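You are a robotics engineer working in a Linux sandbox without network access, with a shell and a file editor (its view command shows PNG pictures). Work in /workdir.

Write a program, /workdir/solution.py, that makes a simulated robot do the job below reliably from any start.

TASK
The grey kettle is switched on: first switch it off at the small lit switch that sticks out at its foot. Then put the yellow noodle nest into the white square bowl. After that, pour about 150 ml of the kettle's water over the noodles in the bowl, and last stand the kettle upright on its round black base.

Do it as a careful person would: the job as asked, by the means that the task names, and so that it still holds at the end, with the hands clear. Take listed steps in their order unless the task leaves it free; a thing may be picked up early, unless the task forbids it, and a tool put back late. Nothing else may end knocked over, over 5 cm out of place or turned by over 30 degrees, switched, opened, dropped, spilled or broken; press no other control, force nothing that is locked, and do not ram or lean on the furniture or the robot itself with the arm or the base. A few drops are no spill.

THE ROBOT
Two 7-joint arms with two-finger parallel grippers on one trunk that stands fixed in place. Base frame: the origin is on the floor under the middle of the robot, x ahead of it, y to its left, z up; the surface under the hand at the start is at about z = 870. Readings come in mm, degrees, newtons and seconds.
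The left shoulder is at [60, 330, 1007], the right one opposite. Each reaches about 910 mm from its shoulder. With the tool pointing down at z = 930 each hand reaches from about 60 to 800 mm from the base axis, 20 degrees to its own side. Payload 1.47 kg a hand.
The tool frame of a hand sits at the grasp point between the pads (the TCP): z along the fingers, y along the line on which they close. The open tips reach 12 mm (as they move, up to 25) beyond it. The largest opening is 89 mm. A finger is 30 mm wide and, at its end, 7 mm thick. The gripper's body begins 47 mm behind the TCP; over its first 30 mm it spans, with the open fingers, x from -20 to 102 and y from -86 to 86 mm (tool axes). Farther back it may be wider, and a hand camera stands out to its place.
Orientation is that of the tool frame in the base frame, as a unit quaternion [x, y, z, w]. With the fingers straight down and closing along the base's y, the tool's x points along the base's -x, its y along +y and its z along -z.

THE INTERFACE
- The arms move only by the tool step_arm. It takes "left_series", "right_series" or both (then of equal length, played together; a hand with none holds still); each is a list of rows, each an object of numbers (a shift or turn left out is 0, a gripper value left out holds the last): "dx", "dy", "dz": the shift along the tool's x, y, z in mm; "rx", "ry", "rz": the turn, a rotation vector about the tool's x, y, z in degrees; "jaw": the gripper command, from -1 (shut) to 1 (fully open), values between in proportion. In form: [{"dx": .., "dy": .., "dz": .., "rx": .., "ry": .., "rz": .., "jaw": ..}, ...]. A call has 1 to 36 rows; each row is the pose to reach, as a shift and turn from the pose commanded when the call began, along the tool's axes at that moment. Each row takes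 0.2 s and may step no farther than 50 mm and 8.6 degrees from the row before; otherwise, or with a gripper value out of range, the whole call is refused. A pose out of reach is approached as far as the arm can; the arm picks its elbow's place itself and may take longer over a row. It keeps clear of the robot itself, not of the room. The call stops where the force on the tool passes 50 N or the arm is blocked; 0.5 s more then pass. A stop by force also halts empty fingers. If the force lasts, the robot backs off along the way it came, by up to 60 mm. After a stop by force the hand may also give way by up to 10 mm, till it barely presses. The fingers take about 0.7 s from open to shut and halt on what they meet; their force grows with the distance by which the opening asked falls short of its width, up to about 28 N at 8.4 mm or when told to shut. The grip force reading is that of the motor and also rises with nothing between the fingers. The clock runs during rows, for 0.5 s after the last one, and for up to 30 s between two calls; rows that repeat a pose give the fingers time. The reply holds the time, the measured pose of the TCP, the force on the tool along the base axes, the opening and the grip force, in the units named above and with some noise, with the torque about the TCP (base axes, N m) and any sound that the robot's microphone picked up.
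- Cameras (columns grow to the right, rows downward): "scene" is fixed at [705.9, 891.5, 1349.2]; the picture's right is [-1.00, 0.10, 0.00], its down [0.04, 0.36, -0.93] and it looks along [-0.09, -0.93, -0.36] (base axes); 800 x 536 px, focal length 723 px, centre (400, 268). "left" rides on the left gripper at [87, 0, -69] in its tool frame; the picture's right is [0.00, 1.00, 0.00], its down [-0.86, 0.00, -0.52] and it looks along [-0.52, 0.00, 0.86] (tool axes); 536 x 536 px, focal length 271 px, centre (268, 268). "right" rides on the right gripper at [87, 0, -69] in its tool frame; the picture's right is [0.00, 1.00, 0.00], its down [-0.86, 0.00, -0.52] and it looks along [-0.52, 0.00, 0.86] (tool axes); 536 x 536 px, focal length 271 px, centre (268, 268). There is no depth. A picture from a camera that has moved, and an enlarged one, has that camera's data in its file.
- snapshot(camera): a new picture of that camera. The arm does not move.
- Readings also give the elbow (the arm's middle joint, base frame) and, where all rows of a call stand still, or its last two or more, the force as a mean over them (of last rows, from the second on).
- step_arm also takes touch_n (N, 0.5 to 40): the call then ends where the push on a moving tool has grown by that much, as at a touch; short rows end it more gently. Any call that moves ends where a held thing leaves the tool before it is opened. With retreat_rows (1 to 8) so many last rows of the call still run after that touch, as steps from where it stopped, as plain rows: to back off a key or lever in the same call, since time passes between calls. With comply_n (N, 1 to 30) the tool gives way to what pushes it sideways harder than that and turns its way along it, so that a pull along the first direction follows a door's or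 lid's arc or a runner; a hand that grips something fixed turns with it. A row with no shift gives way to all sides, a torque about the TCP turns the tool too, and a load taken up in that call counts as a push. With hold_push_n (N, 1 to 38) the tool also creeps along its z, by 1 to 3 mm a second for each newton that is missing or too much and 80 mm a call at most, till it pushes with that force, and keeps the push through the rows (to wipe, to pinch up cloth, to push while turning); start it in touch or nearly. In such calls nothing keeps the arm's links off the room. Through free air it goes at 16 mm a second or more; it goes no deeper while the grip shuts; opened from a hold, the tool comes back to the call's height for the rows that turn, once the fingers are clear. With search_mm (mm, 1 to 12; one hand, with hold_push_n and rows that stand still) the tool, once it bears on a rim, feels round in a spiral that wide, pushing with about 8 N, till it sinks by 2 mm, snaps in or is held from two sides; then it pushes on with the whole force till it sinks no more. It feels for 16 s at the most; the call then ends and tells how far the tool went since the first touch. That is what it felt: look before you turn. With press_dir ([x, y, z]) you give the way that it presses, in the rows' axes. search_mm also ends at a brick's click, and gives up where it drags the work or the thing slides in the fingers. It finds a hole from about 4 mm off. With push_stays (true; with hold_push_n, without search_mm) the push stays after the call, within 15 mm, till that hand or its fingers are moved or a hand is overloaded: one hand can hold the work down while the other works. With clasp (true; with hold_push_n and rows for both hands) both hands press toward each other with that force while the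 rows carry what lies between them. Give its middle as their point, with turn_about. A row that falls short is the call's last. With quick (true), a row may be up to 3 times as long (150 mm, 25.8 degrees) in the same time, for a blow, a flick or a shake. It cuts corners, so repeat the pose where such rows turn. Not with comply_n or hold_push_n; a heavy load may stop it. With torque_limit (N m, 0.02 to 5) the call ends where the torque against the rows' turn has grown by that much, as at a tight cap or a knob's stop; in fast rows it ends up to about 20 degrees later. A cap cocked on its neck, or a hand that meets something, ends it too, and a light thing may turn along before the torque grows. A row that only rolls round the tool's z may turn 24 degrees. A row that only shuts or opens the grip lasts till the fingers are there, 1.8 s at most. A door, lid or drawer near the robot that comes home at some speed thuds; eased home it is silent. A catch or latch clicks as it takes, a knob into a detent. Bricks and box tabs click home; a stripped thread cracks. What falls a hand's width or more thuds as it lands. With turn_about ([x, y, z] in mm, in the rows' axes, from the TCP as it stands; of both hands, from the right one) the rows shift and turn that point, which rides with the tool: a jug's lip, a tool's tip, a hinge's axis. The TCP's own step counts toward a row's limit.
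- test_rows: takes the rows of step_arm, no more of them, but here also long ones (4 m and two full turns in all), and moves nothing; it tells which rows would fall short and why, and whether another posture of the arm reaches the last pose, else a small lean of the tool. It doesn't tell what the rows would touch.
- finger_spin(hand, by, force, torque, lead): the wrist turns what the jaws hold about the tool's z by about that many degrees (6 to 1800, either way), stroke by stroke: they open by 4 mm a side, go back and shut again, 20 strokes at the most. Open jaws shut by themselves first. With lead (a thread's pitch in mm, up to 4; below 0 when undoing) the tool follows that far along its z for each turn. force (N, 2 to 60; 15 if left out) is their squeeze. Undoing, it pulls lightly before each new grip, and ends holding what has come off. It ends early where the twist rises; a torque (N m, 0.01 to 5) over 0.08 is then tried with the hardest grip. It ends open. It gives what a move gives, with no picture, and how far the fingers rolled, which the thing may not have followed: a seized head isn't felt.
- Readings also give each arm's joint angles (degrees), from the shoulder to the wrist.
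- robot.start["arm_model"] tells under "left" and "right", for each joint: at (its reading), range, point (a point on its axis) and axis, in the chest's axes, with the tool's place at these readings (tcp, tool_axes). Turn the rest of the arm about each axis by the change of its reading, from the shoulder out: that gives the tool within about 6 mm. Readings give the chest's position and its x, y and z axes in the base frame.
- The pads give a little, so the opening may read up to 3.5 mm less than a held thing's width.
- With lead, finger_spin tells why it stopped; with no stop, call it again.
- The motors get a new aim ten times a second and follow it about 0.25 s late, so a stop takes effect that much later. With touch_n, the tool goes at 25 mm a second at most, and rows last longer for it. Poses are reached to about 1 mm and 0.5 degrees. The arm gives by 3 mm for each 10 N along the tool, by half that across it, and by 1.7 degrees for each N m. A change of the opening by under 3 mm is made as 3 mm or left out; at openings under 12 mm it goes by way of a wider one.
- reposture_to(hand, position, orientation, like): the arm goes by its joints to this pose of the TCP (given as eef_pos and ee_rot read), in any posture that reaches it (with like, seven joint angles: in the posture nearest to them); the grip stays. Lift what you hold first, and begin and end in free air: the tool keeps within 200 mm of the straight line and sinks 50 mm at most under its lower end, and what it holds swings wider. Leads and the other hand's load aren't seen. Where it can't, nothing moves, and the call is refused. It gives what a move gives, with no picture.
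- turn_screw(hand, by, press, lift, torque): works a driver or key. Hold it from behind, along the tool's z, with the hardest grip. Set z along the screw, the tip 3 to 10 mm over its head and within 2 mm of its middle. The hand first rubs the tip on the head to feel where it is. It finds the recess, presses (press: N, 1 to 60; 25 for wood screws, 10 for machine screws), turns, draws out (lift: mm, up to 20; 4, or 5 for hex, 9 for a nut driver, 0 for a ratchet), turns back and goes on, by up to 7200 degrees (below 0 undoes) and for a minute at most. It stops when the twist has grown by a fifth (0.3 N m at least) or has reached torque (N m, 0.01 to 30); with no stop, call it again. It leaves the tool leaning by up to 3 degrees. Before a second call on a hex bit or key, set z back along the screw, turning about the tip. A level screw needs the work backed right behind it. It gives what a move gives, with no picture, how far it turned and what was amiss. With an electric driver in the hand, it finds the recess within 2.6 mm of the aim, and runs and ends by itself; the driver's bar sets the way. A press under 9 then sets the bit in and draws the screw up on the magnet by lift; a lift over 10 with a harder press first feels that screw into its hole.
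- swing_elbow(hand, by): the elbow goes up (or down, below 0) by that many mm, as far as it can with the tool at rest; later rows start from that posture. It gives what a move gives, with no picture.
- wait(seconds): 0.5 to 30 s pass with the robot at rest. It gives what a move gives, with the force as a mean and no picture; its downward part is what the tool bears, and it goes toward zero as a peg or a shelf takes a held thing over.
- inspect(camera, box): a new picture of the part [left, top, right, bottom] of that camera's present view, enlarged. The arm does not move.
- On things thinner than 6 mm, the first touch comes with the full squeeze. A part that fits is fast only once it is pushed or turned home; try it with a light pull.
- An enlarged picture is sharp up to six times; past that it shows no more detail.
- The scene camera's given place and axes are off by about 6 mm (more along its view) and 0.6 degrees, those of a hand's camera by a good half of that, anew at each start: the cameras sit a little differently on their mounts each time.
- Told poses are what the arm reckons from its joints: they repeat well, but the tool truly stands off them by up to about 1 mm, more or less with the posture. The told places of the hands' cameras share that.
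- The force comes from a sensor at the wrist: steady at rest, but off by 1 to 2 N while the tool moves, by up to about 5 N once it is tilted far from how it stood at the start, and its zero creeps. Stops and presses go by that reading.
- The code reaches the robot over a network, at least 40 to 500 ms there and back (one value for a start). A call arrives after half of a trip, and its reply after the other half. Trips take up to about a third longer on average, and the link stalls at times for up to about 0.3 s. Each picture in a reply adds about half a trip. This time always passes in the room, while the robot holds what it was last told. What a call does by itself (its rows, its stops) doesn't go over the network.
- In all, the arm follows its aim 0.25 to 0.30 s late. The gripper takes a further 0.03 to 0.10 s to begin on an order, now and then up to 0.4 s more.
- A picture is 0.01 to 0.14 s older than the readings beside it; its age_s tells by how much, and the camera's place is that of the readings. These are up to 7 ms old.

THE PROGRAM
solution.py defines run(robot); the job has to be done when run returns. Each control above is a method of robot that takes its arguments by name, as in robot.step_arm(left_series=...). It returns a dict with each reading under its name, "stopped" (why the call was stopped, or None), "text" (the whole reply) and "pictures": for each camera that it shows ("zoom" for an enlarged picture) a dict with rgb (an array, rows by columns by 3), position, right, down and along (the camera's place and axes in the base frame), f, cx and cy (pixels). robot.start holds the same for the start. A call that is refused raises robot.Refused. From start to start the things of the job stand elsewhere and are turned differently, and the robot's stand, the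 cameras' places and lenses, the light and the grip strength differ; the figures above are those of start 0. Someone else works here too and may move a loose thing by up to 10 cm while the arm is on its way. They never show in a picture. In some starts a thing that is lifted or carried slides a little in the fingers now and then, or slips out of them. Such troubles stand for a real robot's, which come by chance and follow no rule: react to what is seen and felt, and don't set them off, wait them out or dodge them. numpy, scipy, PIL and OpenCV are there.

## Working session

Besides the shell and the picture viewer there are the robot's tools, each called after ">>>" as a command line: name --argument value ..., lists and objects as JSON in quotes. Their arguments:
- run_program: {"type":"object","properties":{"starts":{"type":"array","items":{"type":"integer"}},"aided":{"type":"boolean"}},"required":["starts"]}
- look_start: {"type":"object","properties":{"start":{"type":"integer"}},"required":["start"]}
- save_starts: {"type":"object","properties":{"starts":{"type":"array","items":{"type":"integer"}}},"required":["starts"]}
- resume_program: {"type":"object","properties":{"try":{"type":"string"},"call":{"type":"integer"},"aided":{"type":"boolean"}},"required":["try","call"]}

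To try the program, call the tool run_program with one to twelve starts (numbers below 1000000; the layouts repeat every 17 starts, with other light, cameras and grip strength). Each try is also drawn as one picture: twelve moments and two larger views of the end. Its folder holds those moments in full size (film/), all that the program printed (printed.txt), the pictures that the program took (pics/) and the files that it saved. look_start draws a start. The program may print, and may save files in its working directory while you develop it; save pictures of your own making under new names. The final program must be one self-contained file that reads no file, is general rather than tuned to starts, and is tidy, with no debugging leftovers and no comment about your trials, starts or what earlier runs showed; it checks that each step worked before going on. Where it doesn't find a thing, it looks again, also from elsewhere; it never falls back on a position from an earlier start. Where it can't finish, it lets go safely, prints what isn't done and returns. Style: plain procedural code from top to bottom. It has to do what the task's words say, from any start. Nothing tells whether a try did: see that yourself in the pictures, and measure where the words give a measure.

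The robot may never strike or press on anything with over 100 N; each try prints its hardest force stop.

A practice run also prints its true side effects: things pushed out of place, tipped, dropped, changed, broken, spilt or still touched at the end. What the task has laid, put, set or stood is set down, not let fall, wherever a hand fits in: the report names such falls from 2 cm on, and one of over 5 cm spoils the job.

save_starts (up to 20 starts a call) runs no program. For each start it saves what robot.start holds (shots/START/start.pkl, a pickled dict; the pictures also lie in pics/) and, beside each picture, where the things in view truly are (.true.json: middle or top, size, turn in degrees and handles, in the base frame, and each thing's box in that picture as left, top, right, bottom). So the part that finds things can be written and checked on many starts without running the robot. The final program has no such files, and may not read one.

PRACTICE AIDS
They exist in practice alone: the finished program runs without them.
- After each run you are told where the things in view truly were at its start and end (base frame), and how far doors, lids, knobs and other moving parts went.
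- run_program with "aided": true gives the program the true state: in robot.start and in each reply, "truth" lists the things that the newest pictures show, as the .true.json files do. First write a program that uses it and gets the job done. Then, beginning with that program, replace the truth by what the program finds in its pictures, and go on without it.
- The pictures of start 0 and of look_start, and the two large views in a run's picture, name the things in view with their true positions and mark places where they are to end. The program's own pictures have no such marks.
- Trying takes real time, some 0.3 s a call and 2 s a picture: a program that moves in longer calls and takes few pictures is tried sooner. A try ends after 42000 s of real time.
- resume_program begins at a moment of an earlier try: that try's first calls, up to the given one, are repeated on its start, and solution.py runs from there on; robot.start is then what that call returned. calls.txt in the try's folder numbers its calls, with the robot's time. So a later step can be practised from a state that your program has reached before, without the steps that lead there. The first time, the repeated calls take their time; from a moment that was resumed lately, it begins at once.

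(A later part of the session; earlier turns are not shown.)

```bash
cd /workdir && ls runs | tail -15; cat d.sh; ./d.sh 026_start97 200 | sed -n 40,110p
```

```text
025_start85
025_start86
025_start87
026_start88
026_start89
026_start90
026_start91
026_start92
026_start93
026_start94
026_start95
026_start96
026_start97
026_start98
026_start99
#!/bin/sh
# d.sh rundir : short view of dev log
grep -v "weigh_kettle\|first_water\|^ *[0-9]* snapshot\|^ *[0-9]* inspect" runs/$1/dev.txt | sed -e 's/ T=\[[^]]*\]//' -e 's/ q=[-0-9,]*//' -e 's/follow<//' | cut -c1-${2:-170}
      SPOT bowl True [ 574. -139.] err [ 1.5 -0.2  0. ] 0.80/0.92*
 32  68.4 [76] move<enter_bowl r p=[ 574.2 -139.2  969.2] F=[-0.3 -0.1  0.4] gap=66.4/0
 33  72.0 [79] feel<enter_bowl r p=[ 575.  -140.1  904.9] F=[-0.2 -0.3  0.9] gap=66.4/0
 34  75.7 [82] slide_bowl<switch_off r p=[ 626.  -159.4  907.9] F=[-0.2 -0.6  0.4] gap=66.4/0
      ~ square bowl [ 624. -159.  904.    0.    0.] 71.0
 35  78.3 [84] move<rise_clear r p=[ 625.3 -159.4 1033.7] F=[-0.2 -0.1  0.3] gap=66.4/0
      SPOT bowl True [ 626. -160.] err [ 2.4 -0.6 -0.1] 1.00/0.93*
 37  83.3 [89] swing<park<reach_nest l p=[ 339.5  519.6 1169.5] F=[-0.3 -0.2 -0.5] gap=88.8/0
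 38  85.2 [91] move<travel r p=[ 590.8 -170.3 1109.7] F=[-0.4  0.  -0.2] gap=66.4/0
 39  87.6 [93] swing<travel<hover r p=[ 231.   102.7 1110. ] F=[-0.2 -0.1  0.3] gap=66.4/0
 40  89.6 [94] move<travel r p=[ 239.8  123.7 1009.7] F=[-0.2 -0.2  0.1] gap=82.5/0
      SPOT nest True [243. 132.] err [3.8 3.  0. ] 1.00/1.00*
 42  92.1 [97] move<hover r p=[ 243.1  132.1 1010.3] F=[-0.6 -0.3  0.3] gap=82.5/0
      SPOT nest True [243. 132.] err [3.6 3.  0. ] 1.00/1.00*
 44  94.4 [100] move<reach_nest r p=[242.3 131.7 939.6] F=[-0.3 -0.2  0.2] gap=82.5/0
      ~ noodle nest [242.  71. 884.   0.   0.] 178.0
      ~ noodle nest [243.  34. 884.   0.   0.] 178.0
      SPOT nest True [244.  38.] err [1.2 4.1 0. ] 0.00/0.00 0.79/1.00* 0.81/1.00* 0.79/1.00*
 46  97.8 [104] move<reach_nest r p=[ 227.2   93.8 1111. ] F=[-0.3 -0.2 -0.1] gap=82.5/0
 47 100.9 [107] move<hover r p=[ 244.7   37.6 1009.9] F=[-0.1 -0.1  0.1] gap=82.5/0
      SPOT nest True [247.  36.] err [4.1 2.2 0. ] 1.00/1.00*
 49 103.4 [110] move<hover r p=[ 246.7   36.8 1010.2] F=[-0.4 -0.3  0.2] gap=82.5/0
      SPOT nest True [248.  36.] err [4.5 2.3 0. ] 1.00/1.00*
 51 105.8 [112] move<reach_nest r p=[248.   36.8 939.8] F=[-0.1  0.1  0.4] gap=82.5/0
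      SPOT nest True [248.  38.] err [4.6 4.1 0. ] 1.00/1.00*
 53 107.9 [115] move<grip_nest r p=[247.1  37.8 927.4] F=[-0.2  0.   0.1] gap=82.5/0
 54 110.2 [116] feel<grip_nest r p=[247.4  38.1 897.9] F=[-0.1 -0.4  0.2] gap=82.5/0
 55 112.2 [118] set_gap<<genexpr> r p=[247.4  37.8 898.7] F=[-0.3 -0.4  0.8] gap=60.8/6
 56 115.0 [122] move<rise_clear r p=[ 247.7   38.3 1034.5] F=[-0.5  0.1 -0.4] gap=60.8/6
      ~ noodle nest [ 245.   34. 1020.    0.    0.] 179.0
 57 118.1 [125] move<hover r p=[ 377.6  -29.8 1033.8] F=[-0.3  0.1 -0.1] gap=58.4/0 heard: thud stopped in row 10 (right hand): the held thing left the tool; the commanded pose is now the measured one
      ~ noodle nest [318. -15. 884.   0.   0.] 174.0
 58 120.1 [127] set_gap<nest_into_bowl r p=[ 377.6  -30.  1033.8] F=[-0.3  0.1  0.1] gap=64.4/0
 59 122.1 [128] set_gap<nest_into_bowl r p=[ 377.6  -30.  1033.8] F=[-0.3  0.1  0.1] gap=82.5/0
      SPOT nest True [321. -15.] err [ 2.6 -0.3  0. ] 0.00/0.02 1.00/1.00* 1.00/1.00* 1.00/1.00*
 61 125.3 [132] move<hover r p=[ 320.1  -15.4 1009.7] F=[-0.4 -0.1  0.2] gap=82.5/0
      SPOT nest True [323. -14.] err [5.1 1.3 0. ] 1.00/0.99*
 63 127.8 [135] move<hover r p=[ 323.8  -13.3 1010.3] F=[-0.1  0.   0.3] gap=82.5/0
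      SPOT nest True [323. -14.] err [4.9 1.1 0. ] 1.00/0.99*
 65 130.2 [139] move<reach_nest r p=[322.8 -14.5 940.4] F=[-0.3 -0.2  0.4] gap=82.5/0
      SPOT nest True [323. -11.] err [5.4 3.7 0. ] 1.00/1.00*
 67 132.5 [141] move<grip_nest r p=[323.9 -10.8 928.2] F=[-0.2  0.1  0.3] gap=82.5/0
 68 135.0 [144] feel<grip_nest r p=[323.5 -11.6 897.2] F=[-0.3  0.2  0.2] gap=82.5/0
 69 137.2 [145] set_gap<<genexpr> r p=[323.4 -11.4 897.9] F=[-0.4  0.1  0.6] gap=61.2/6
 70 140.0 [148] move<rise_clear r p=[ 322.8  -11.6 1034. ] F=[-0.3  0.  -0.3] gap=61.2/6
      ~ noodle nest [ 319.  -16. 1020.    0.    0.] 174.0
 71 143.2 [151] move<hover r p=[ 508.7 -104.2 1034.3] F=[-0.3 -0.3  0.6] gap=58.4/0 heard: thud stopped in row 12 (right hand): the held thing left the tool; the commanded pose is now the measured one
      ~ noodle nest [472. -68. 887.   0.   0.] 148.0
 72 145.2 [153] set_gap<nest_into_bowl r p=[ 508.7 -103.9 1034.4] F=[-0.4 -0.1  0.2] gap=64.4/0
      ~ noodle nest [475. -69. 884.   0.   0.] 147.0
 73 147.3 [154] set_gap<nest_into_bowl r p=[ 508.7 -103.9 1034.3] F=[-0.4 -0.1  0.2] gap=81.6/0
      SPOT nest True [479. -70.] err [ 4.3 -0.7  0. ] 0.00/0.16 1.00/1.00* 1.00/1.00* 1.00/1.00*
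 75 150.3 [157] move<hover r p=[ 478.7  -69.4 1010. ] F=[-0.3 -0.2  0.2] gap=81.6/0
      SPOT nest True [480. -69.] err [ 4.7 -0.3  0. ] 1.00/1.00*
      SPOT nest True [480. -69.] err [ 4.9 -0.1  0. ] 1.00/1.00*
 78 153.9 [162] move<reach_nest r p=[480.5 -69.6 940.4] F=[-0.4 -0.2  0.2] gap=81.6/0
      SPOT nest True [481. -67.] err [6.  1.9 0. ] 1.00/1.00*
 80 156.1 [164] move<grip_nest r p=[481.  -67.  927.8] F=[-0.1 -0.1  0.4] gap=81.6/0
 81 158.3 [165] feel<grip_nest r p=[480.9 -67.1 897.6] F=[-0.2  0.1  0.6] gap=81.6/0
 82 160.4 [167] set_gap<<genexpr> r p=[481.2 -67.  897.8] F=[-0.6 -0.1  1.1] gap=60.8/6
 83 163.2 [170] move<rise_clear r p=[ 481.7  -67.3 1033.7] F=[-0.4 -0.1 -0.4] gap=60.8/6
      ~ noodle nest [ 476.  -70. 1020.    0.    0.] 147.0
 84 166.3 [174] move<hover r p=[ 626.9 -159.1 1033.7] F=[-0.4 -0.3 -0.2] gap=60.8/6
      ~ noodle nest [ 621. -161. 1020.    0.    1.] 142.0
      SPOT bowl True [ 626. -160.] err [ 2.2 -0.7 -0.1] 0.72/0.95*
 86 169.0 [179] move<enter_bowl r p=[ 625.7 -159.9  981.1] F=[-0.2 -0.1 -0.1] gap=60.8/5
      ~ noodle nest [ 620. -162.  963.    0.    0.] 142.0
      SPOT bowl True [ 626. -160.] err [ 2.2 -0.6 -0.3] 0.59/0.94*
 88 171.2 [182] move<enter_bowl r p=[ 626.5 -159.8  968.9] F=[-0.2 -0.2 -0.4] gap=60.8/6
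      ~ noodle nest [ 621. -162.  951.    0.    1.] 143.0
 89 175.1 [187] feel<enter_bowl r p=[ 626.  -159.1  906.6] F=[-0.5 -0.2  0.4] gap=60.8/5 stopped in row 13 (right hand): the force on the tool changed by as much as was asked; the commanded pose now 
```

```bash
cd /workdir && cat p1_motion.py p2_shapes.py
```

```text
"""Switch the kettle off, put the noodle nest into the bowl, pour 150 ml over it, put the kettle back.

Lengths are in mm and angles in degrees, in the robot's base frame unless a comment says otherwise.
A pose is a pair (position, rotation matrix).
"""
import itertools

import cv2
import numpy as np
from scipy.optimize import least_squares
from scipy.spatial.transform import Rotation

TABLE = 870.0
UP = np.array([0.0, 0.0, 1.0])
SIDE = {"left": 1, "right": -1}
HAND_CAMERA = np.array([87.0, 0.0, -69.0])  # in the tool frame
CAMERA_DIP = 31.2                           # between the camera's axis and the fingers

state = {}  # the robot, its newest readings and what has been found so far


class Failed(Exception):
    """A step of the job cannot be finished."""


# ---------------------------------------------------------------- geometry

def turn(vector):
    return cv2.Rodrigues(np.radians(np.asarray(vector, float)))[0]


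def turn_of(matrix):
    return np.degrees(Rotation.from_matrix(matrix).as_rotvec())


def toward(heading):
    return np.array([np.cos(np.radians(heading)), np.sin(np.radians(heading)), 0.0])


def heading_of(vector):
    return np.degrees(np.arctan2(vector[1], vector[0]))


def at_height(point, z):
    return np.array([point[0], point[1], z], float)


def apart(a, b):
    """Horizontal distance."""
    return float(np.hypot(a[0] - b[0], a[1] - b[1]))


def tool_axes(heading, pitch, roll=0.0):
    """Fingers along heading, pitch below the horizon; the camera is on top at roll 0."""
    return turn(UP * heading) @ turn([0, 90 + pitch, 0]) @ turn(UP * (180 + roll))


def compose(a, b):
    return a[0] + a[1] @ b[0], a[1] @ b[1]


def inverse(a):
    return -a[1].T @ a[0], a[1].T


def shifted(pose, shift):
    return pose[0] + shift, pose[1]


def between(a, b, share):
    return a[0] + (b[0] - a[0]) * share, a[1] @ turn(turn_of(a[1].T @ b[1]) * share)


# ---------------------------------------------------------------- arm model

def shoulder(hand):
    return np.array(state["model"][hand]["point"][0]) + state["chest"]


def forward(hand, joints):
    """Tool pose, Jacobian and joint places for these joint angles."""
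    model = state["model"][hand]
    link, places, axes = (state["chest"], np.eye(3)), [], []
    for point, axis, angle, zero in zip(model["point"], model["axis"], joints, model["at"]):
        point, axis = np.array(point), np.array(axis)
        places.append(link[0] + link[1] @ point)
        axes.append(link[1] @ axis)
        spin = turn(axis * (angle - zero))
        link = compose(link, (point - spin @ point, spin))
    tool = compose(link, (np.array(model["tcp"]), np.array(model["tool_axes"]).T))
    jacobian = np.r_[np.cross(axes, tool[0] - np.array(places)).T / 300, np.array(axes).T]
    return tool, jacobian, np.array(places)


def predict(hand, joints, path):
    """Follow the path with the least joint motion, as the arm does.

    Gives the last joint angles, or None if the arm is stretched out, nears a joint's end or comes low.
    """
    limits = np.array(state["model"][hand]["range"])
    joints = np.array(joints, float)
    for goal in path:
        begin = forward(hand, joints)[0]
        count = int(np.linalg.norm(goal[0] - begin[0]) / 30 + np.linalg.norm(turn_of(begin[1].T @ goal[1])) / 5) + 1
        for step in range(1, count + 1):
            aim = between(begin, goal, step / count)
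            for _ in range(20):
                tool, jacobian, places = forward(hand, joints)
                error = np.r_[(aim[0] - tool[0]) / 300, np.radians(turn_of(aim[1] @ tool[1].T))]
                if np.abs(error).max() < 1e-3:
                    break
                joints += np.degrees(jacobian.T @ np.linalg.solve(jacobian @ jacobian.T + 3e-4 * np.eye(6), error))
            if np.abs(error).max() > 5e-3 or places[3, 2] < TABLE + 190 or places[4, 2] < TABLE + 130:
                return None
        if np.any(joints < limits[:, 0] + 5) or np.any(joints > limits[:, 1] - 5) or joints[3] < 30:
            return None
    return joints


def posture(hand, path):
    """Joint angles at the path's first pose, elbow up and wrist hardly twisted, from which the arm can follow it."""
    limits = np.array(state["model"][hand]["range"]) + np.outer([10, 10, 10, 8, 10, 10, 30], [1, -1])
    place, axes = path[0]
    swing = -SIDE[hand] * heading_of(place - axes[:, 2] * 200 - shoulder(hand))
    plain = np.array([swing, 15, 0, 105, 0, 45, 0], float)
    care = np.array([0.02, 0.001, 0.04, 0.001, 0.03, 0.001, 0.001])

    def error(joints):
        tool = forward(hand, joints)[0]
        return np.r_[tool[0] - place, 4 * turn_of(tool[1] @ axes.T), care * (joints - plain)]

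    found = []
    for spin in (0, -130, 130):
        first = np.clip(plain + spin * np.eye(7)[6], limits[:, 0] + 1, limits[:, 1] - 1)
        fit = least_squares(error, first, bounds=limits.T, xtol=1e-4, max_nfev=40)
        if np.linalg.norm(fit.fun[:6]) < 1 and predict(hand, fit.x, path) is not None:
            found.append((fit.cost, fit.x))
    return min(found, key=lambda item: item[0])[1] if found else None


# ---------------------------------------------------------------- moving

def call(name, **arguments):
    reply = getattr(state["robot"], name)(**arguments)
    if "left_eef_pos" in reply:
        state["readings"] = reply
    return reply


def reading(hand, name):
    return state["readings"][f"{hand}_{name}"]


def hand_pose(hand):
    return np.array(reading(hand, "eef_pos"), float), Rotation.from_quat(reading(hand, "ee_rot")).as_matrix()


def follow(hand, path, gap=None, **options):
    """Play one row for each pose of the path; tells whether the arm got through without a stop."""
    for first in range(0, len(path), 36):
        back, rows = inverse(hand_pose(hand)), []
        for pose in path[first:first + 36]:
            shift, spin = compose(back, pose)
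            rows.append(dict(zip(("dx", "dy", "dz", "rx", "ry", "rz"), map(float, np.r_[shift, turn_of(spin)]))))
            if gap is not None:
                rows[-1]["jaw"] = float(np.clip(gap / 44.5 - 1, -1, 1))
        if call("step_arm", **{f"{hand}_series": rows}, **options)["stopped"]:
            return False
    return True


def glide(begin, goals, mm, degrees, ease=True):
    """Poses from begin through the goals, on average mm and degrees apart, with a soft start and end."""
    poses = [begin] + list(goals)
    rows = [max(np.linalg.norm(b[0] - a[0]) / mm, np.linalg.norm(turn_of(a[1].T @ b[1])) / degrees, 1e-6)
            for a, b in zip(poses, poses[1:])]
    marks = np.r_[0, np.cumsum(rows)]
    shares = np.linspace(0, 1, int(np.ceil(marks[-1] - 0.01)) + 1)[1:]
    if ease:
        shares = shares * shares * (3 - 2 * shares)
    legs = np.interp(shares * marks[-1], marks, np.arange(len(poses)))
    return [between(poses[min(int(leg), len(rows) - 1)], poses[min(int(leg), len(rows) - 1) + 1],
                    leg - min(int(leg), len(rows) - 1)) for leg in legs]


def move(hand, *goals, mm=25, degrees=5, gap=None):
    """Go through these poses in free air."""
    here = hand_pose(hand)
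    if all(np.linalg.norm(goal[0] - here[0]) < 1.5 and np.linalg.norm(turn_of(here[1].T @ goal[1])) < 1 for goal in goals):
        return
    if not follow(hand, glide(here, goals, mm, degrees), gap) or np.linalg.norm(hand_pose(hand)[0] - goals[-1][0]) > 25:
        raise Failed(f"the {hand} arm was stopped on its way")


def settle(hand, goal):
    """Take out what is left between the hand and its goal."""
    follow(hand, glide(hand_pose(hand), [goal], 10, 3) + [goal])


def feel(hand, goal, mm, newtons):
    """Creep to the goal; tells whether the hand touched something before it got there."""
    return not follow(hand, glide(hand_pose(hand), [goal], mm, 3, ease=False), touch_n=newtons)


def set_gap(hand, gap):
    if abs(reading(hand, "finger_gap") - gap) > 1:
        follow(hand, [hand_pose(hand)] * 4, gap)
    return reading(hand, "finger_gap")


def aloft(hand, pose):
    """The pose raised into the free air over the counter, and drawn in if it is far out."""
    rise, line = max(0, TABLE + 240 - pose[0][2]), pose[0] - shoulder(hand)
    return shifted(pose, UP * rise - toward(heading_of(line)) * rise * np.interp(np.hypot(*line[:2]), [400, 600], [0, 0.5]))


def swing(hand, pose, joints):
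    """Go to the pose by the joints; tells whether the robot found a way."""
    try:
        reply = call("reposture_to", hand=hand, position=pose[0].tolist(), like=joints.tolist(),
                     orientation=Rotation.from_matrix(pose[1]).as_quat().tolist())
    except state["robot"].Refused:
        return False
    if reply["stopped"]:
        raise Failed(f"the {hand} arm was stopped on its way")
    return True


def swing_is_free(hand, joints):
    """Whether the hand stays high and off the kettle while the joints turn evenly to these angles."""
    for between_joints in np.linspace(reading(hand, "joint angles"), joints, 12)[1:-1]:
        hull = placed(forward(hand, between_joints)[0], hand_hull(89))
        if hull[:, 2].min() < RIM + 60 or off_kettle(hull, kettle_now()) < 25:
            return False
    return True


def resting_pose(hand):
    return np.array([340, 520 * SIDE[hand], TABLE + 300]), tool_axes(25 * SIDE[hand], 65)


def park(hand):
    """Out of the other arm's way, high up on the hand's own side."""
    here, rest = hand_pose(hand), resting_pose(hand)
    if apart(here[0], rest[0]) > 20:
        joints = posture(hand, [rest])
        move(hand, aloft(hand, here))
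        if not swing_is_free(hand, joints) or not swing(hand, rest, joints):
            move(hand, (at_height(here[0] + (rest[0] - here[0]) / 2, TABLE + 330), here[1]))
            swing(hand, rest, joints)


def travel(hand, pose, *then, gap=None):
    """Go to the pose from above, in a posture fit for the poses after it; tells whether there is one."""
    above = aloft(hand, pose)
    joints = posture(hand, [above, pose, *then])
    if joints is None:
        return False
    move(hand, aloft(hand, hand_pose(hand)))
    if not swing_is_free(hand, joints) or not swing(hand, above, joints):
        park(hand)
        if not swing(hand, above, joints):
            return False
    move(hand, pose, gap=gap)
    return True


def hover(hand, pose, *then, gap=None):
    """Go to a pose higher than the bowl; tells whether it is in reach.

    The hand keeps low if the way is short or it carries something, and else comes from above.
    """
    here = hand_pose(hand)
    short = apart(here[0], pose[0]) < 120 and np.linalg.norm(turn_of(here[1].T @ pose[1])) < 45
    if not (short or is_holding(hand)) or predict(hand, reading(hand, "joint angles"), [pose, *then]) is None:
        return travel(hand, pose, *then, gap=gap)
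    move(hand, (at_height(here[0], max(here[0][2], pose[0][2] - 30)), here[1]), pose, mm=18, gap=gap)
    return True


def is_holding(hand):
    return reading(hand, "grasp_force") > 2


def camera_pose(place, heading, dip, roll=0):
    """The tool pose that puts the hand's camera at place, looking along heading and dip below the horizon."""
    axes = tool_axes(heading, dip + (CAMERA_DIP if roll else -CAMERA_DIP), roll)
    return place - axes @ HAND_CAMERA, axes


def weigh(hand, seconds):
    """The downward force on the hand at rest, in newtons."""
    return -call("wait", seconds=seconds)[f"{hand}_mean force"][2]



# ---------------------------------------------------------------- shapes
# A thing's frame has its origin under its middle; the kettle's x points to its handle.

RIM = TABLE + 69
BOWL_HALF, BOWL_CORNER = 58.0, 25.0
NEST_WIDTH, NEST_HEIGHT = 64.0, 28.0
SEAT = TABLE + 16                      # the kettle's foot on its base
BASE_RADIUS, BASE_TOP = 89.5, TABLE + 23
LIP = np.array([-79.0, 0.0, 194.0])
SWITCH_HEADING, GAUGE_HEADING = -60.0, -101.5
LAMP = toward(SWITCH_HEADING) * 105 + UP * 18
HANDLE, HANDLE_SLANT = np.array([124.0, -2.0, 128.0]), 3.0


def placed(pose, points):
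    return pose[0] + np.asarray(points, float) @ pose[1].T


def circle(radius, z, count=24):
    angles = np.linspace(0, 2 * np.pi, count, endpoint=False)
    return np.c_[radius * np.cos(angles), radius * np.sin(angles), np.full(count, z)]


def rounded_square(half, z, count=80):
    out = circle(1, 0, count)
    return out * half / np.linalg.norm(out, 5, axis=1, keepdims=True) + UP * z


def body_radius(z):
    return np.interp(z, [18, 195], [78, 60])


def block(xs, ys, zs):
    return np.stack(np.meshgrid(*(np.linspace(*span, 5) for span in (xs, ys, zs))), -1).reshape(-1, 3)


def kettle_hull():
    rings = [circle(body_radius(z), z) for z in np.linspace(0, 195, 14)]
    return np.vstack(rings + [block((-79, -62), (-10, 10), (170, 195)), block((110, 140), (-12, 12), (25, 190))])


def finger_hull(gap):
    finger = np.vstack([block((-16, 16), (0, 14), (-25, 27 - gap / 8)), block((-14, 14), (0, 30), (-45, -25)),
                        block((-8, 8), (15, 47), (-75, -42))]) + [0, gap / 2, 0]
    return np.vstack([finger, finger * [1, -1, 1]])


def hand_hull(gap):
    body = [block((-22, 32), (-50, 50), (-85, -47)), block((-36, 36), (-50, 50), (-150, -110)),
            block((-54, -32), (-18, 18), (-119, -81)), block((-40, 40), (-40, 40), (-250, -150))]
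    return np.vstack([finger_hull(gap), block((77, 105), (-15, 15), (-98, -68)), *body])


def off_upright(beside, above):
    """Least distance to an upright solid, from the points' distances beside and above it."""
    return float(np.hypot(np.maximum(beside, 0), np.maximum(above, 0)).min())


def off_bowl(points, bowl):
    local = np.abs(placed(inverse(bowl), points)[:, :2]) - (BOWL_HALF - BOWL_CORNER)
    return off_upright(np.linalg.norm(np.maximum(local, 0), axis=1) - BOWL_CORNER, points[:, 2] - RIM)


def off_base(points, base):
    return off_upright(np.linalg.norm((points - base[0])[:, :2], axis=1) - BASE_RADIUS, points[:, 2] - BASE_TOP)


def off_kettle(points, kettle):
    local = placed(inverse(kettle), points)
    return min(off_upright(np.hypot(local[:, 0], local[:, 1]) - body_radius(local[:, 2]), local[:, 2] - 230),
               off_upright(np.hypot(local[:, 0] - np.clip(local[:, 0], 0, 127), local[:, 1]) - 12, local[:, 2] - 190))


def tilt_of(pose):
    return float(np.degrees(np.arccos(np.clip(pose[1][2, 2], -1, 1))))


def kettle_now():
    return compose(hand_pose("right"), state["held"]) if "held" in state else state["kettle"]
```

```bash
cd /workdir && cat p3_vision.py
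```

```text
# ---------------------------------------------------------------- pictures

def project(picture, points):
    line = np.asarray(points, float) - picture["position"]
    depth = np.maximum(line @ picture["along"], 1.0)
    return np.stack([picture["cx"] - 0.5 + picture["f"] * (line @ picture["right"]) / depth,
                     picture["cy"] - 0.5 + picture["f"] * (line @ picture["down"]) / depth], -1)


def sample(image, pixels):
    """The image's values at a table of pixels, and 0 outside it."""
    pixels = np.clip(pixels, -9, 9999).astype(np.float32)
    return cv2.remap(image, pixels[..., 0], pixels[..., 1], cv2.INTER_LINEAR)


def covered(picture, points):
    """A mask of the pixels behind the convex hull of the points."""
    hull = cv2.convexHull(np.clip(project(picture, points), -9999, 9999).astype(np.int32))
    return cv2.fillConvexPoly(np.zeros_like(picture["open"]), hull, 1)


def camera_data(raw, camera):
    """Where a picture's camera truly is, as far as its mount has been measured."""
    picture = {name: np.array(raw[name], float) for name in ("position", "right", "down", "along", "f", "cx", "cy")}
    if camera in state["mount"]:
        tool = hand_pose(camera)
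        shift, spin = compose(compose(tool, state["mount"][camera]), inverse(tool))
        picture.update({name: spin @ picture[name] for name in ("right", "down", "along")},
                       position=shift + spin @ picture["position"])
    return picture


def prepared(raw, camera):
    """The picture with its brightness, its yellow parts and a mask of what the camera's own hand does not hide."""
    picture = camera_data(raw, camera)
    picture["rgb"] = np.asarray(raw["rgb"], np.float32)
    picture["light"] = np.log(picture["rgb"].mean(axis=2) + 12)
    red, green, blue = cv2.split(cv2.GaussianBlur(picture["rgb"], (0, 0), 1))
    picture["yellow"] = np.float32((green - blue > 0.25 * red + 4) & (red > green) & (green > 0.65 * red))
    picture["open"] = np.pad(np.ones(np.subtract(red.shape, 6), np.float32), 3)
    if camera in SIDE:
        gap = reading(camera, "finger_gap")
        finger = [block((-17, 17), (-2, 13), (-45, 26 - gap / 8)), block((-14, 17), (0, 26), (-45, -20)),
                  block((-10, 14), (15, 50), (-70, -46))]
        for part in [(part + [0, gap / 2, 0]) * [1, side, 1] for part in finger for side in (1, -1)] + [
                block((-24, 34), (-62, 62), (-75, -46))]:
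            picture["open"] *= 1 - covered(picture, placed(hand_pose(camera), part))
    return picture


def view(camera):
    return prepared(call("snapshot", camera=camera)["pictures"][camera], camera)


def close_view(hand, points):
    """An enlarged picture of the part of the hand camera's view that holds the points."""
    eye, axes = compose(hand_pose(hand), (HAND_CAMERA, turn([0, -CAMERA_DIP, 0])))
    pixels = project(dict(position=eye, right=axes[:, 1], down=-axes[:, 0], along=axes[:, 2], f=271, cx=268, cy=268), points)
    box = np.r_[np.clip(pixels.min(axis=0) - 15, 0, 496), np.clip(pixels.max(axis=0) + 15, 40, 536)]
    return prepared(call("inspect", camera=hand, box=box.astype(int).tolist())["pictures"]["zoom"], hand)


# ---------------------------------------------------------------- outlines
# An outline is a table of points on a thing's edges, in the thing's frame, as seen from eye. A row holds
# the place, the edge's direction, the direction to its darker side, and how sure it is that this side is darker.

def edge(points, dark, sure=1.0):
    along = np.gradient(points, axis=0)
    return np.c_[points, along / np.linalg.norm(along, axis=1, keepdims=True),
                 np.broadcast_to(dark, points.shape), np.full(len(points), sure)]


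def straight(begin, end, count, dark, sure=1.0):
    return edge(np.linspace(begin, end, count), dark, sure)


def moved_outline(pose, outline):
    return np.c_[placed(pose, outline[:, :3]), outline[:, 3:6] @ pose[1].T, outline[:, 6:9] @ pose[1].T, outline[:, 9]]


def finger_outline(eye):
    """The wide open fingers, in the tool frame."""
    edges = [((11, 44.4, 12), (-8, 44.4, 12), 1), ((-15, 44.4, 5), (-15, 44.4, -18), 1),
             ((15, 51.4, 9), (15, 51.4, 1), -1), ((15, 52.8, -5), (15, 52.8, -19), -1)]
    return np.vstack([straight(np.multiply(begin, [1, side, 1]), np.multiply(end, [1, side, 1]), 12, [0, side * out, 0])
                      for side in (1, -1) for begin, end, out in edges])


def bowl_outline(eye):
    return edge(rounded_square(BOWL_HALF - 0.6, 67.5), circle(1, 0, 80), 0.25)


def disc_outline(eye, radius, low, high):
    """A dark disc: the far half of its top and the near half of its foot."""
    out = circle(1, 0, 72)
    near = out @ eye > radius
    return np.vstack([edge(out * radius + UP * high, -out)[~near], edge(out * radius + UP * low, -out)[near]])


def base_outline(eye):
    return disc_outline(eye, BASE_RADIUS, 1, 21.7)


def nest_outline(eye):
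    return disc_outline(eye, NEST_WIDTH / 2 - 1.5, 4, NEST_HEIGHT - 5)


def on_body(heading, z, across=0.0):
    return toward(heading) * body_radius(z) + toward(heading + 90) * across + UP * z


def body_outline(eye, marks=True):
    """The kettle's flanks, the black band at its foot, its lid's edge and the gauge on its side."""
    parts = [edge(circle(78.5, 18, 72), -UP), edge(circle(59, 197, 72), UP)]
    for side in (1, -1):
        flank = heading_of(eye) + side * np.degrees(np.arccos(min(1, (80 - eye[2] / 10) / np.hypot(eye[0], eye[1]))))
        parts.append(straight(on_body(flank, 35), on_body(flank, 175), 20, -toward(flank), 0))
        if marks:
            parts.append(straight(on_body(GAUGE_HEADING, 40, 12 * side), on_body(GAUGE_HEADING, 140, 12 * side), 14,
                                  -side * toward(GAUGE_HEADING + 90)))
    parts = np.vstack(parts)
    facing = np.sum(parts[:, :2] * (eye - parts[:, :3])[:, :2], axis=1) / np.linalg.norm(eye - parts[:, :3], axis=1)
    return parts[(parts[:, 9] == 0) | (facing > 15)]


def kettle_outline(eye):
    """The body, and what it does not hide of the handle and the switch."""
    parts = []
    for begin, end, radius, count in (([72, 0, 178.5], [98, 0, 178.5], 11.5, 6), ([122.5, 0, 145], [126.8, 0, 65], 11, 18),
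                                      ([88, 0, 38], [104, 0, 38], 9, 4)):
        across = np.cross(np.subtract(end, begin), np.subtract(begin, eye))
        across *= radius / np.linalg.norm(across)
        parts += [straight(begin + out, end + out, count, -out / radius) for out in (across, -across)]
    for side in (1, -1):
        parts.append(moved_outline((np.zeros(3), turn(UP * SWITCH_HEADING)),
                                   straight([101, 12.5 * side, 19], [120, 12.5 * side, 16], 6, [0, -side, 0])))
    parts = np.vstack(parts)
    rays = parts[:, None, :3] + (eye - parts[:, None, :3]) * np.linspace(0, 0.6, 25)[:, None]
    behind = (np.hypot(rays[..., 0], rays[..., 1]) < body_radius(rays[..., 2]) + 3) & (rays[..., 2] < 215)
    return np.vstack([body_outline(eye), parts[~behind.any(axis=1)]])


def top_outline(eye):
    """The kettle from above: the lid with its straight edge, the spout, and the near side of the foot."""
    out = circle(1, 0, 72)
    across = np.linspace(-36, 36, 25)
    spout = np.c_[-np.interp(np.abs(across), [0, 8, 16, 23, 32, 41], [80, 77, 70, 60, 50, 43]), across, np.full(25, 195)]
    return np.vstack([edge(out * 59 + UP * 197, -out, 0.5)[out[:, 0] > -0.66],
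                      straight([-42, -34, 197], [-42, 34, 197], 14, [1, 0, 0], 0), edge(spout, [1, 0, 0], 0),
                      edge(out * 78.5 + UP * 18, out, 0)[out @ eye > 0.6 * np.hypot(eye[0], eye[1])]])


def held_outline(eye):
    """The kettle from the side or from above, in a frame at its handle."""
    eye = eye + HANDLE
    outline = top_outline(eye) if eye[2] - 200 > 0.8 * np.hypot(eye[0], eye[1]) else kettle_outline(eye)
    return moved_outline((-HANDLE, np.eye(3)), outline)


# ---------------------------------------------------------------- matching outlines

def drawn(picture, outline, shifts=0.0):
    """The outline's pixels, and at each the edge's normal toward its lighter side."""
    pixels, ahead, darker = (project(picture, shifts + outline[:, :3] + step) for step in (0, outline[:, 3:6], outline[:, 6:9]))
    normals = (ahead - pixels)[..., ::-1] * [1, -1]
    return pixels, normals * (np.sign(np.sum(normals * (pixels - darker), axis=-1)) / (np.linalg.norm(normals, axis=-1) + 1e-9))[..., None]


def outline_at(picture, outline_of, pose):
    return moved_outline(pose, outline_of(placed(inverse(pose), picture["position"])))


def search(picture, outline_of, centre, radius, headings):
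    """The few upright poses around centre at which the outline best follows the picture's edges."""
    blur = max(0.8, 1.5 * picture["f"] / np.linalg.norm(centre - picture["position"]))
    slope = np.dstack(np.gradient(cv2.GaussianBlur(picture["light"], (0, 0), blur))[::-1]) * blur
    slope = np.dstack([slope / (np.linalg.norm(slope, axis=2, keepdims=True) + 0.02), np.ones_like(picture["open"])])
    slope = np.float32(slope * picture["open"][..., None])
    steps = np.arange(-radius, radius + 1, 4 if radius < 300 else 5)
    shifts = np.stack(np.meshgrid(steps, steps, [0]), -1).reshape(-1, 1, 3)
    shifts = shifts[np.linalg.norm(shifts[:, 0], axis=1) <= radius]
    scores = []
    for heading in headings:
        outline = outline_at(picture, outline_of, (centre, turn(UP * heading)))[::2]
        pixels, normals = drawn(picture, outline, shifts)
        there = sample(slope, pixels)
        rise, sure = np.sum(there[..., :2] * normals, axis=-1), outline[:, 9] / 2
        merit = sure * rise + (1 - sure) * (2 * rise ** 2 - np.sum(there[..., :2] ** 2, axis=-1))
        scores.append(merit.sum(axis=1) / np.sqrt(there[..., 2].sum(axis=1) + 10))
    scores, poses = np.array(scores), []
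    for _ in range(3):
        row, column = np.unravel_index(scores.argmax(), scores.shape)
        poses.append((centre + shifts[column, 0], turn(UP * headings[row])))
        scores[:, np.linalg.norm(shifts[:, 0] - shifts[column, 0], axis=1) < 12] = -np.inf
    return poses


def edges_near(picture, outline, reach):
    """For each visible point of the outline: its place, the best edge pixel within reach, the normal, and if there is one."""
    pixels, normals = drawn(picture, outline)
    offsets = np.arange(-reach - 1, reach + 1.1, 0.5)
    lines = pixels[:, None] + normals[:, None] * offsets[:, None]
    profiles = np.array([sample(picture["light"], lines + normals[:, None, ::-1] * [step, -step]) for step in (-2, 0, 2)])
    rises = profiles[..., 4:] - profiles[..., :-4]
    strength = np.maximum(rises.mean(axis=0), -rises.mean(axis=0) * (1 - outline[:, 9:]))
    peaks = ((strength > 0.035 + 0.08 * outline[:, 9:] ** 2) & (strength > 1.2 * np.ptp(rises, axis=0)))[:, 1:-1]
    peaks &= (strength[:, 1:-1] >= strength[:, :-2]) & (strength[:, 1:-1] > strength[:, 2:])
    best = (peaks * np.sqrt(np.abs(strength[:, 1:-1])) * np.exp(-(offsets[3:-3] / reach) ** 2)).argmax(axis=1)
    before, at, after = (np.take_along_axis(strength, best[:, None] + step, 1)[:, 0] for step in (0, 1, 2))
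    shift = offsets[3 + best] + np.clip(0.25 * (after - before) / np.maximum(2 * at - before - after, 1e-6), -0.25, 0.25)
    seen = sample(picture["open"], lines[:, [2, len(offsets) // 2, -3]]).min(axis=1) > 0.99
    return outline[seen, :3], (pixels + normals * shift[:, None])[seen], normals[seen], peaks.any(axis=1)[seen]


def fit(picture, outline_of, pose, slack, reaches=(8, 5, 3, 2)):
    """Move the pose, by about slack along and about its own axes, till the outline lies on the picture's edges.

    Gives the pose, the share of the outline that is in view, and the share of that which lies on an edge.
    """
    slack = np.array(slack, float)
    change, free = np.zeros(6), np.flatnonzero(slack)

    def moved(change):
        return compose(pose, (change[:3], turn(change[3:])))

    def misses(change):
        return np.sum((project(picture, placed(moved(change), points)) - targets) * normals, axis=1)

    for reach in reaches:
        outline = outline_at(picture, outline_of, moved(change))
        points, targets, normals, found = edges_near(picture, outline, reach)
        if found.sum() < 8:
            return pose, 0.0, 0.0
        points = placed(inverse(moved(change)), points)
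        for _ in range(4):
            miss = misses(change)
            slopes = np.array([misses(change + 0.1 * np.eye(6)[k]) - miss for k in free]) / 0.1
            weights = found / (1 + (miss / (0.3 * reach)) ** 2) ** 2
            change[free] -= np.linalg.solve((slopes * weights) @ slopes.T + np.diag(4 / slack[free] ** 2),
                                            slopes @ (weights * miss) + 4 * change[free] / slack[free] ** 2)
    tolerance = max(1.0, 0.8 * picture["f"] / np.linalg.norm(placed(moved(change), points[0]) - picture["position"]))
    return moved(change), len(found) / len(outline), float(np.mean(found & (np.abs(misses(change)) < tolerance)))


# ---------------------------------------------------------------- finding the things

COUNTER = np.array([580.0, 50.0, TABLE])  # the middle of the work space
NEAR, ANYWHERE = 170, 450                 # search radii
GOOD_MATCH = {"kettle": 0.52, "bowl": 0.68, "nest": 0.8, "base": 0.68}
VIEWS = ((-5, 290), (20, 290), (0, 150), (-30, 290), (0, 0))  # turn from the shoulder's line, distance back


def without(picture, mask):
    return dict(picture, open=picture["open"] * (1 - cv2.dilate(mask, np.ones((7, 7), np.uint8))))


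def without_kettle(picture):
    return without(picture, covered(picture, placed(kettle_now(), kettle_hull())))


def guesses(picture, thing, centre, radius):
    """Rough poses of the thing that the picture suggests around centre."""
    def plain_body(eye):
        return body_outline(eye, marks=False)

    if thing == "kettle":
        bodies = [fit(picture, plain_body, pose, [10, 10, 4, 0, 0, 0])[0]
                  for pose in search(picture, plain_body, centre, radius, [0])]
        return [search(picture, kettle_outline, body[0], 0, range(0, 360, 3))[0] for body in bodies]
    if thing == "bowl":
        return search(picture, bowl_outline, centre, radius, range(0, 90, 9))
    return search(picture, base_outline if thing == "base" else nest_outline, centre, radius, [0])


def looks_white(picture, bowl):
    """Whether what lies just inside the rim is neither dark nor blue."""
    rings = placed(bowl, [rounded_square(half, 67.5) for half in (46, 50.5, 54.5)])
    pixels = project(picture, rings)
    colours = sample(picture["rgb"], pixels)[sample(picture["open"], pixels) > 0.99] / np.median(picture["rgb"], axis=(0, 1))
    return (len(colours) > 10 and np.percentile(colours.mean(axis=1), 20) > 0.62
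            and np.percentile(colours[:, 2] - 1.35 * colours[:, 0], 80) < 0)


def match(picture, thing, guess):
    """The thing's pose near the guess, the share of it that is in view, and how well it matches."""
    if thing == "kettle":
        pose, seen, quality = fit(picture, kettle_outline, guess, [10, 10, 4, 1, 1, 5])
        return pose, seen, quality * (off_kettle(picture["position"][None], pose) > 20)
    if thing == "bowl":
        pose, seen, quality = fit(picture, bowl_outline, guess, [10, 10, 4, 1.5, 1.5, 8])
        return pose, seen, quality * looks_white(picture, pose)
    if thing == "base":
        return fit(picture, base_outline, guess, [10, 10, 0, 0, 0, 0])
    pose, seen, _ = fit(picture, nest_outline, guess, [10, 10, 2, 0, 0, 0], (12, 8, 8))
    inner, outer = (covered(picture, placed(pose, np.vstack([circle(r, 8), circle(r, 20)]))) * picture["open"]
                    for r in (27, 45))
    filled = np.sum(inner * picture["yellow"]) / (inner.sum() + 1)
    return pose, seen, filled * min(1, 1.8 * inner.sum() / (np.sum(outer * picture["yellow"]) + 1))


def spot(picture, thing, radius=NEAR, rough=False):
    """Note where the thing stands, if the picture shows it.

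    A weak match will do where the thing stood before, or for a rough place that is checked from nearer by.
    """
    def convinces(pose, seen, quality):
        if rough or apart(pose[0], old[0]) < 12:
            return seen > 0.35 and quality > 0.4 - 0.05 * rough
        return seen > 0.5 and quality > GOOD_MATCH[thing]

    if thing == "nest":
        picture = dict(picture, light=-cv2.GaussianBlur(picture["yellow"], (0, 0), 1))
    elif thing != "kettle":
        picture = without(without_kettle(picture) if "held" in state else picture, picture["yellow"])
    old = state[thing]
    unmoved = match(picture, thing, old)
    found = [unmoved]
    if not convinces(*unmoved) or unmoved[2] < GOOD_MATCH[thing]:
        centre = at_height(COUNTER if radius == ANYWHERE else old[0], old[0][2])
        found += [match(picture, thing, guess) for guess in guesses(picture, thing, centre, radius)]
    found = [item for item in found if convinces(*item)]
    if not found:
        return False
    pose = max(found, key=lambda item: (item[2] - 0.3 + 0.06 * (item is unmoved)) * np.sqrt(item[1]))[0]
    state[thing] = at_height(pose[0], old[0][2]), turn(UP * heading_of(pose[1][:, 0]))
    return True


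def survey():
    """Measure the hand cameras' mounts by the fingers that they see, and find the things roughly."""
    pictures = state["robot"].start["pictures"]
    for hand in SIDE:
        tool = hand_pose(hand)
        picture = prepared(pictures[hand], None)
        fingers, _, quality = max((fit(picture, finger_outline, shifted(tool, tool[1] @ offset), [8, 8, 8, 0, 0, 0], (20, 12, 6, 3, 2))
                                   for offset in itertools.product((0, -6, 6), (0, -5, 5), (0, -7, 7, -14, 14))),
                                  key=lambda item: item[2])
        if quality > 0.5:
            state["mount"][hand] = compose(inverse(fingers), tool)
    picture = prepared(pictures["scene"], "scene")
    for thing, z in (("kettle", SEAT), ("bowl", TABLE), ("nest", TABLE)):
        state[thing] = at_height(COUNTER, z), np.eye(3)
        spot(picture, thing, ANYWHERE, rough=True)


def go_to_view(hand, point, offset, back):
    """Bring the hand's camera high over the counter, back mm short of the point; tells whether it got there."""
    heading = heading_of(point - shoulder(hand)) - offset * SIDE[hand]
    pose = camera_pose(at_height(point - toward(heading) * back, TABLE + 370), heading,
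                       np.degrees(np.arctan2(330, back)) + 13)
    return off_kettle(placed(pose, hand_hull(89)), kettle_now()) > 30 and travel(hand, pose)


def overlook(hand, thing):
    """Find the thing from one place after another, helped by the scene camera; gives the picture that shows it."""
    for number, (offset, back) in enumerate(VIEWS * 2):
        if number == 1:
            park("right" if hand == "left" else "left")
            spot(view("scene"), thing, ANYWHERE, rough=True)
        if number == len(VIEWS):
            state[thing] = at_height(COUNTER, state[thing][0][2]), state[thing][1]
        if go_to_view(hand, state[thing][0], offset, back):
            picture = view(hand)
            if spot(picture, thing) or spot(picture, thing, ANYWHERE):
                return picture
    raise Failed(f"the {thing} is nowhere to be seen")


def find(thing, hand, picture=None):
    if not spot(picture or view(hand), thing):
        overlook(hand, thing)


def stands_still(thing, hand):
    """Look at the thing again; tells whether it is where it was, and the hand too."""
    old = state[thing]
    if spot(view(hand), thing):
        return apart(old[0], state[thing][0]) < 12
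    overlook(hand, thing)
    return False


def lamp_is_lit(picture):
    """Whether the switch bears a bright dot with dark all round it."""
    points = LAMP + block((-5, 5), (-5, 5), (-3, 3))[:, None] + np.vstack([np.zeros(3), circle(7, 0, 12)])
    light = sample(picture["light"], project(picture, placed(state["kettle"], points)))
    return (light[:, 0] - light[:, 1:].max(axis=1)).max() > 0.6


def crowding(picture, point, heading):
    """How much of the counter under the open fingers is dark or coloured, and so may be some other thing."""
    feet = np.vstack([block((-18, 18), (44 * side, 60 * side), (0, 15)) for side in (1, -1)])
    colours, around = (sample(picture["rgb"], project(picture, points)[None])[0]
                       for points in (placed((point, turn(UP * heading)), feet), point + circle(70, 0, 60)))
    blue_or_red = (colours[:, 2] > 1.4 * colours[:, 0]) | (colours[:, 0] > 2 * colours[:, 1])
    return float(np.mean(blue_or_red | (colours.mean(axis=1) < 0.45 * np.median(around.mean(axis=1)))))


def measure_grip():
    """Note how the kettle sits in the right hand, since it may have slid; tells whether the left camera shows it.

    It can droop between the pads only by prying them apart, so their gap tells that part.
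    """
    picture = close_view("left", placed(kettle_now(), kettle_hull() * 1.15 - UP * 15))
    gap = reading("right", "finger_gap")
    handle = compose(kettle_now(), (HANDLE, turn([0, 1.5 * (state["gap"] - gap), 0])))
    slips = [(-UP * 2 * drop, turn([roll, 0, spin])) for drop, roll, spin in
             sorted(itertools.product((0, 6), range(-18, 13, 6), range(-18, 19, 6)), key=np.linalg.norm)]
    best, best_quality = handle, 0.45
    for number, slip in enumerate(slips):
        pose, _, quality = fit(picture, held_outline, compose(handle, slip), [2, 3, 6, 4, 1, 3], (24, 14, 8, 4, 3))
        if quality > best_quality + 0.02:
            best, best_quality = pose, quality
        if number > 4 and best_quality > 0.6:
            break
    state.update(held=compose(inverse(hand_pose("right")), compose(best, (-HANDLE, np.eye(3)))), gap=gap)
    return best is not handle


def water_line(picture, bowl):
    """The height up to which water tints the bowl's far walls blue-green, or 0 if no such line shows."""
    heights = np.arange(8, 62, 0.5)
    wall = np.array([rounded_square(np.interp(z, [5, 69], [41, 55]), z, 180) for z in heights])
    sight = placed(inverse(bowl), picture["position"]) - wall
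    at_rim = wall + sight * (69 - wall[..., 2:]) / sight[..., 2:]
    pixels = project(picture, placed(bowl, wall))
    seen = (np.linalg.norm(at_rim[..., :2], 5, axis=-1) < 53) & (sample(picture["open"], pixels) > 0.99)
    red, green, blue = cv2.split(np.log(cv2.GaussianBlur(picture["rgb"], (0, 0), 1.5) + 10))
    tint = sample((green + blue) / 2 - red, pixels)
    tint -= np.median(tint[-20:][seen[-20:]])
    tint = np.where(seen & (tint > -0.15), np.clip(tint, -0.04, 0.08), np.nan)
    bands = np.lib.stride_tricks.sliding_window_view(tint, 6, axis=0).mean(axis=2)
    step = np.nan_to_num((bands[:-6] - bands[6:]) * (bands[:-6] > 0.015))
    lines = heights[step.argmax(axis=0) + 6][step.max(axis=0) > 0.035]
    return float(np.median(lines)) if len(lines) >= 5 else 0.0


def water_in_bowl():
    """The water in ml around the floating nest: 0 if it is too low to show, None if the bowl has left its place."""
    picture = close_view("left", placed(state["bowl"], circle(70, 69)))
    picture = without_kettle(without(picture, picture["yellow"]))
    bowl, _, quality = fit(picture, bowl_outline, state["bowl"], [10, 10, 1, 0, 0, 8], (16, 10, 6, 4, 3))
    if quality < 0.4 or apart(bowl[0], state["bowl"][0]) > 12:
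        return None
    return float(np.interp(water_line(picture, bowl), [5, 19, 33, 60], [0, 50, 150, 385]))
```

```bash
cd /workdir && ls runs/026_start97 | head -20; cat runs/026_start97/printed.txt | tail -5; grep -l "held thing left" runs/*/dev.txt; grep -c "held thing left" runs/*/dev.txt | grep -v ":0"
```

```text
calls.txt
dev.txt
film
film.png
log.pkl
pics
printed.txt
solution.py
Done.
cpu 15.8
runs/022_start27/dev.txt
runs/024_start57/dev.txt
runs/026_start97/dev.txt
runs/022_start27/dev.txt:2
runs/024_start57/dev.txt:1
runs/026_start97/dev.txt:2
```

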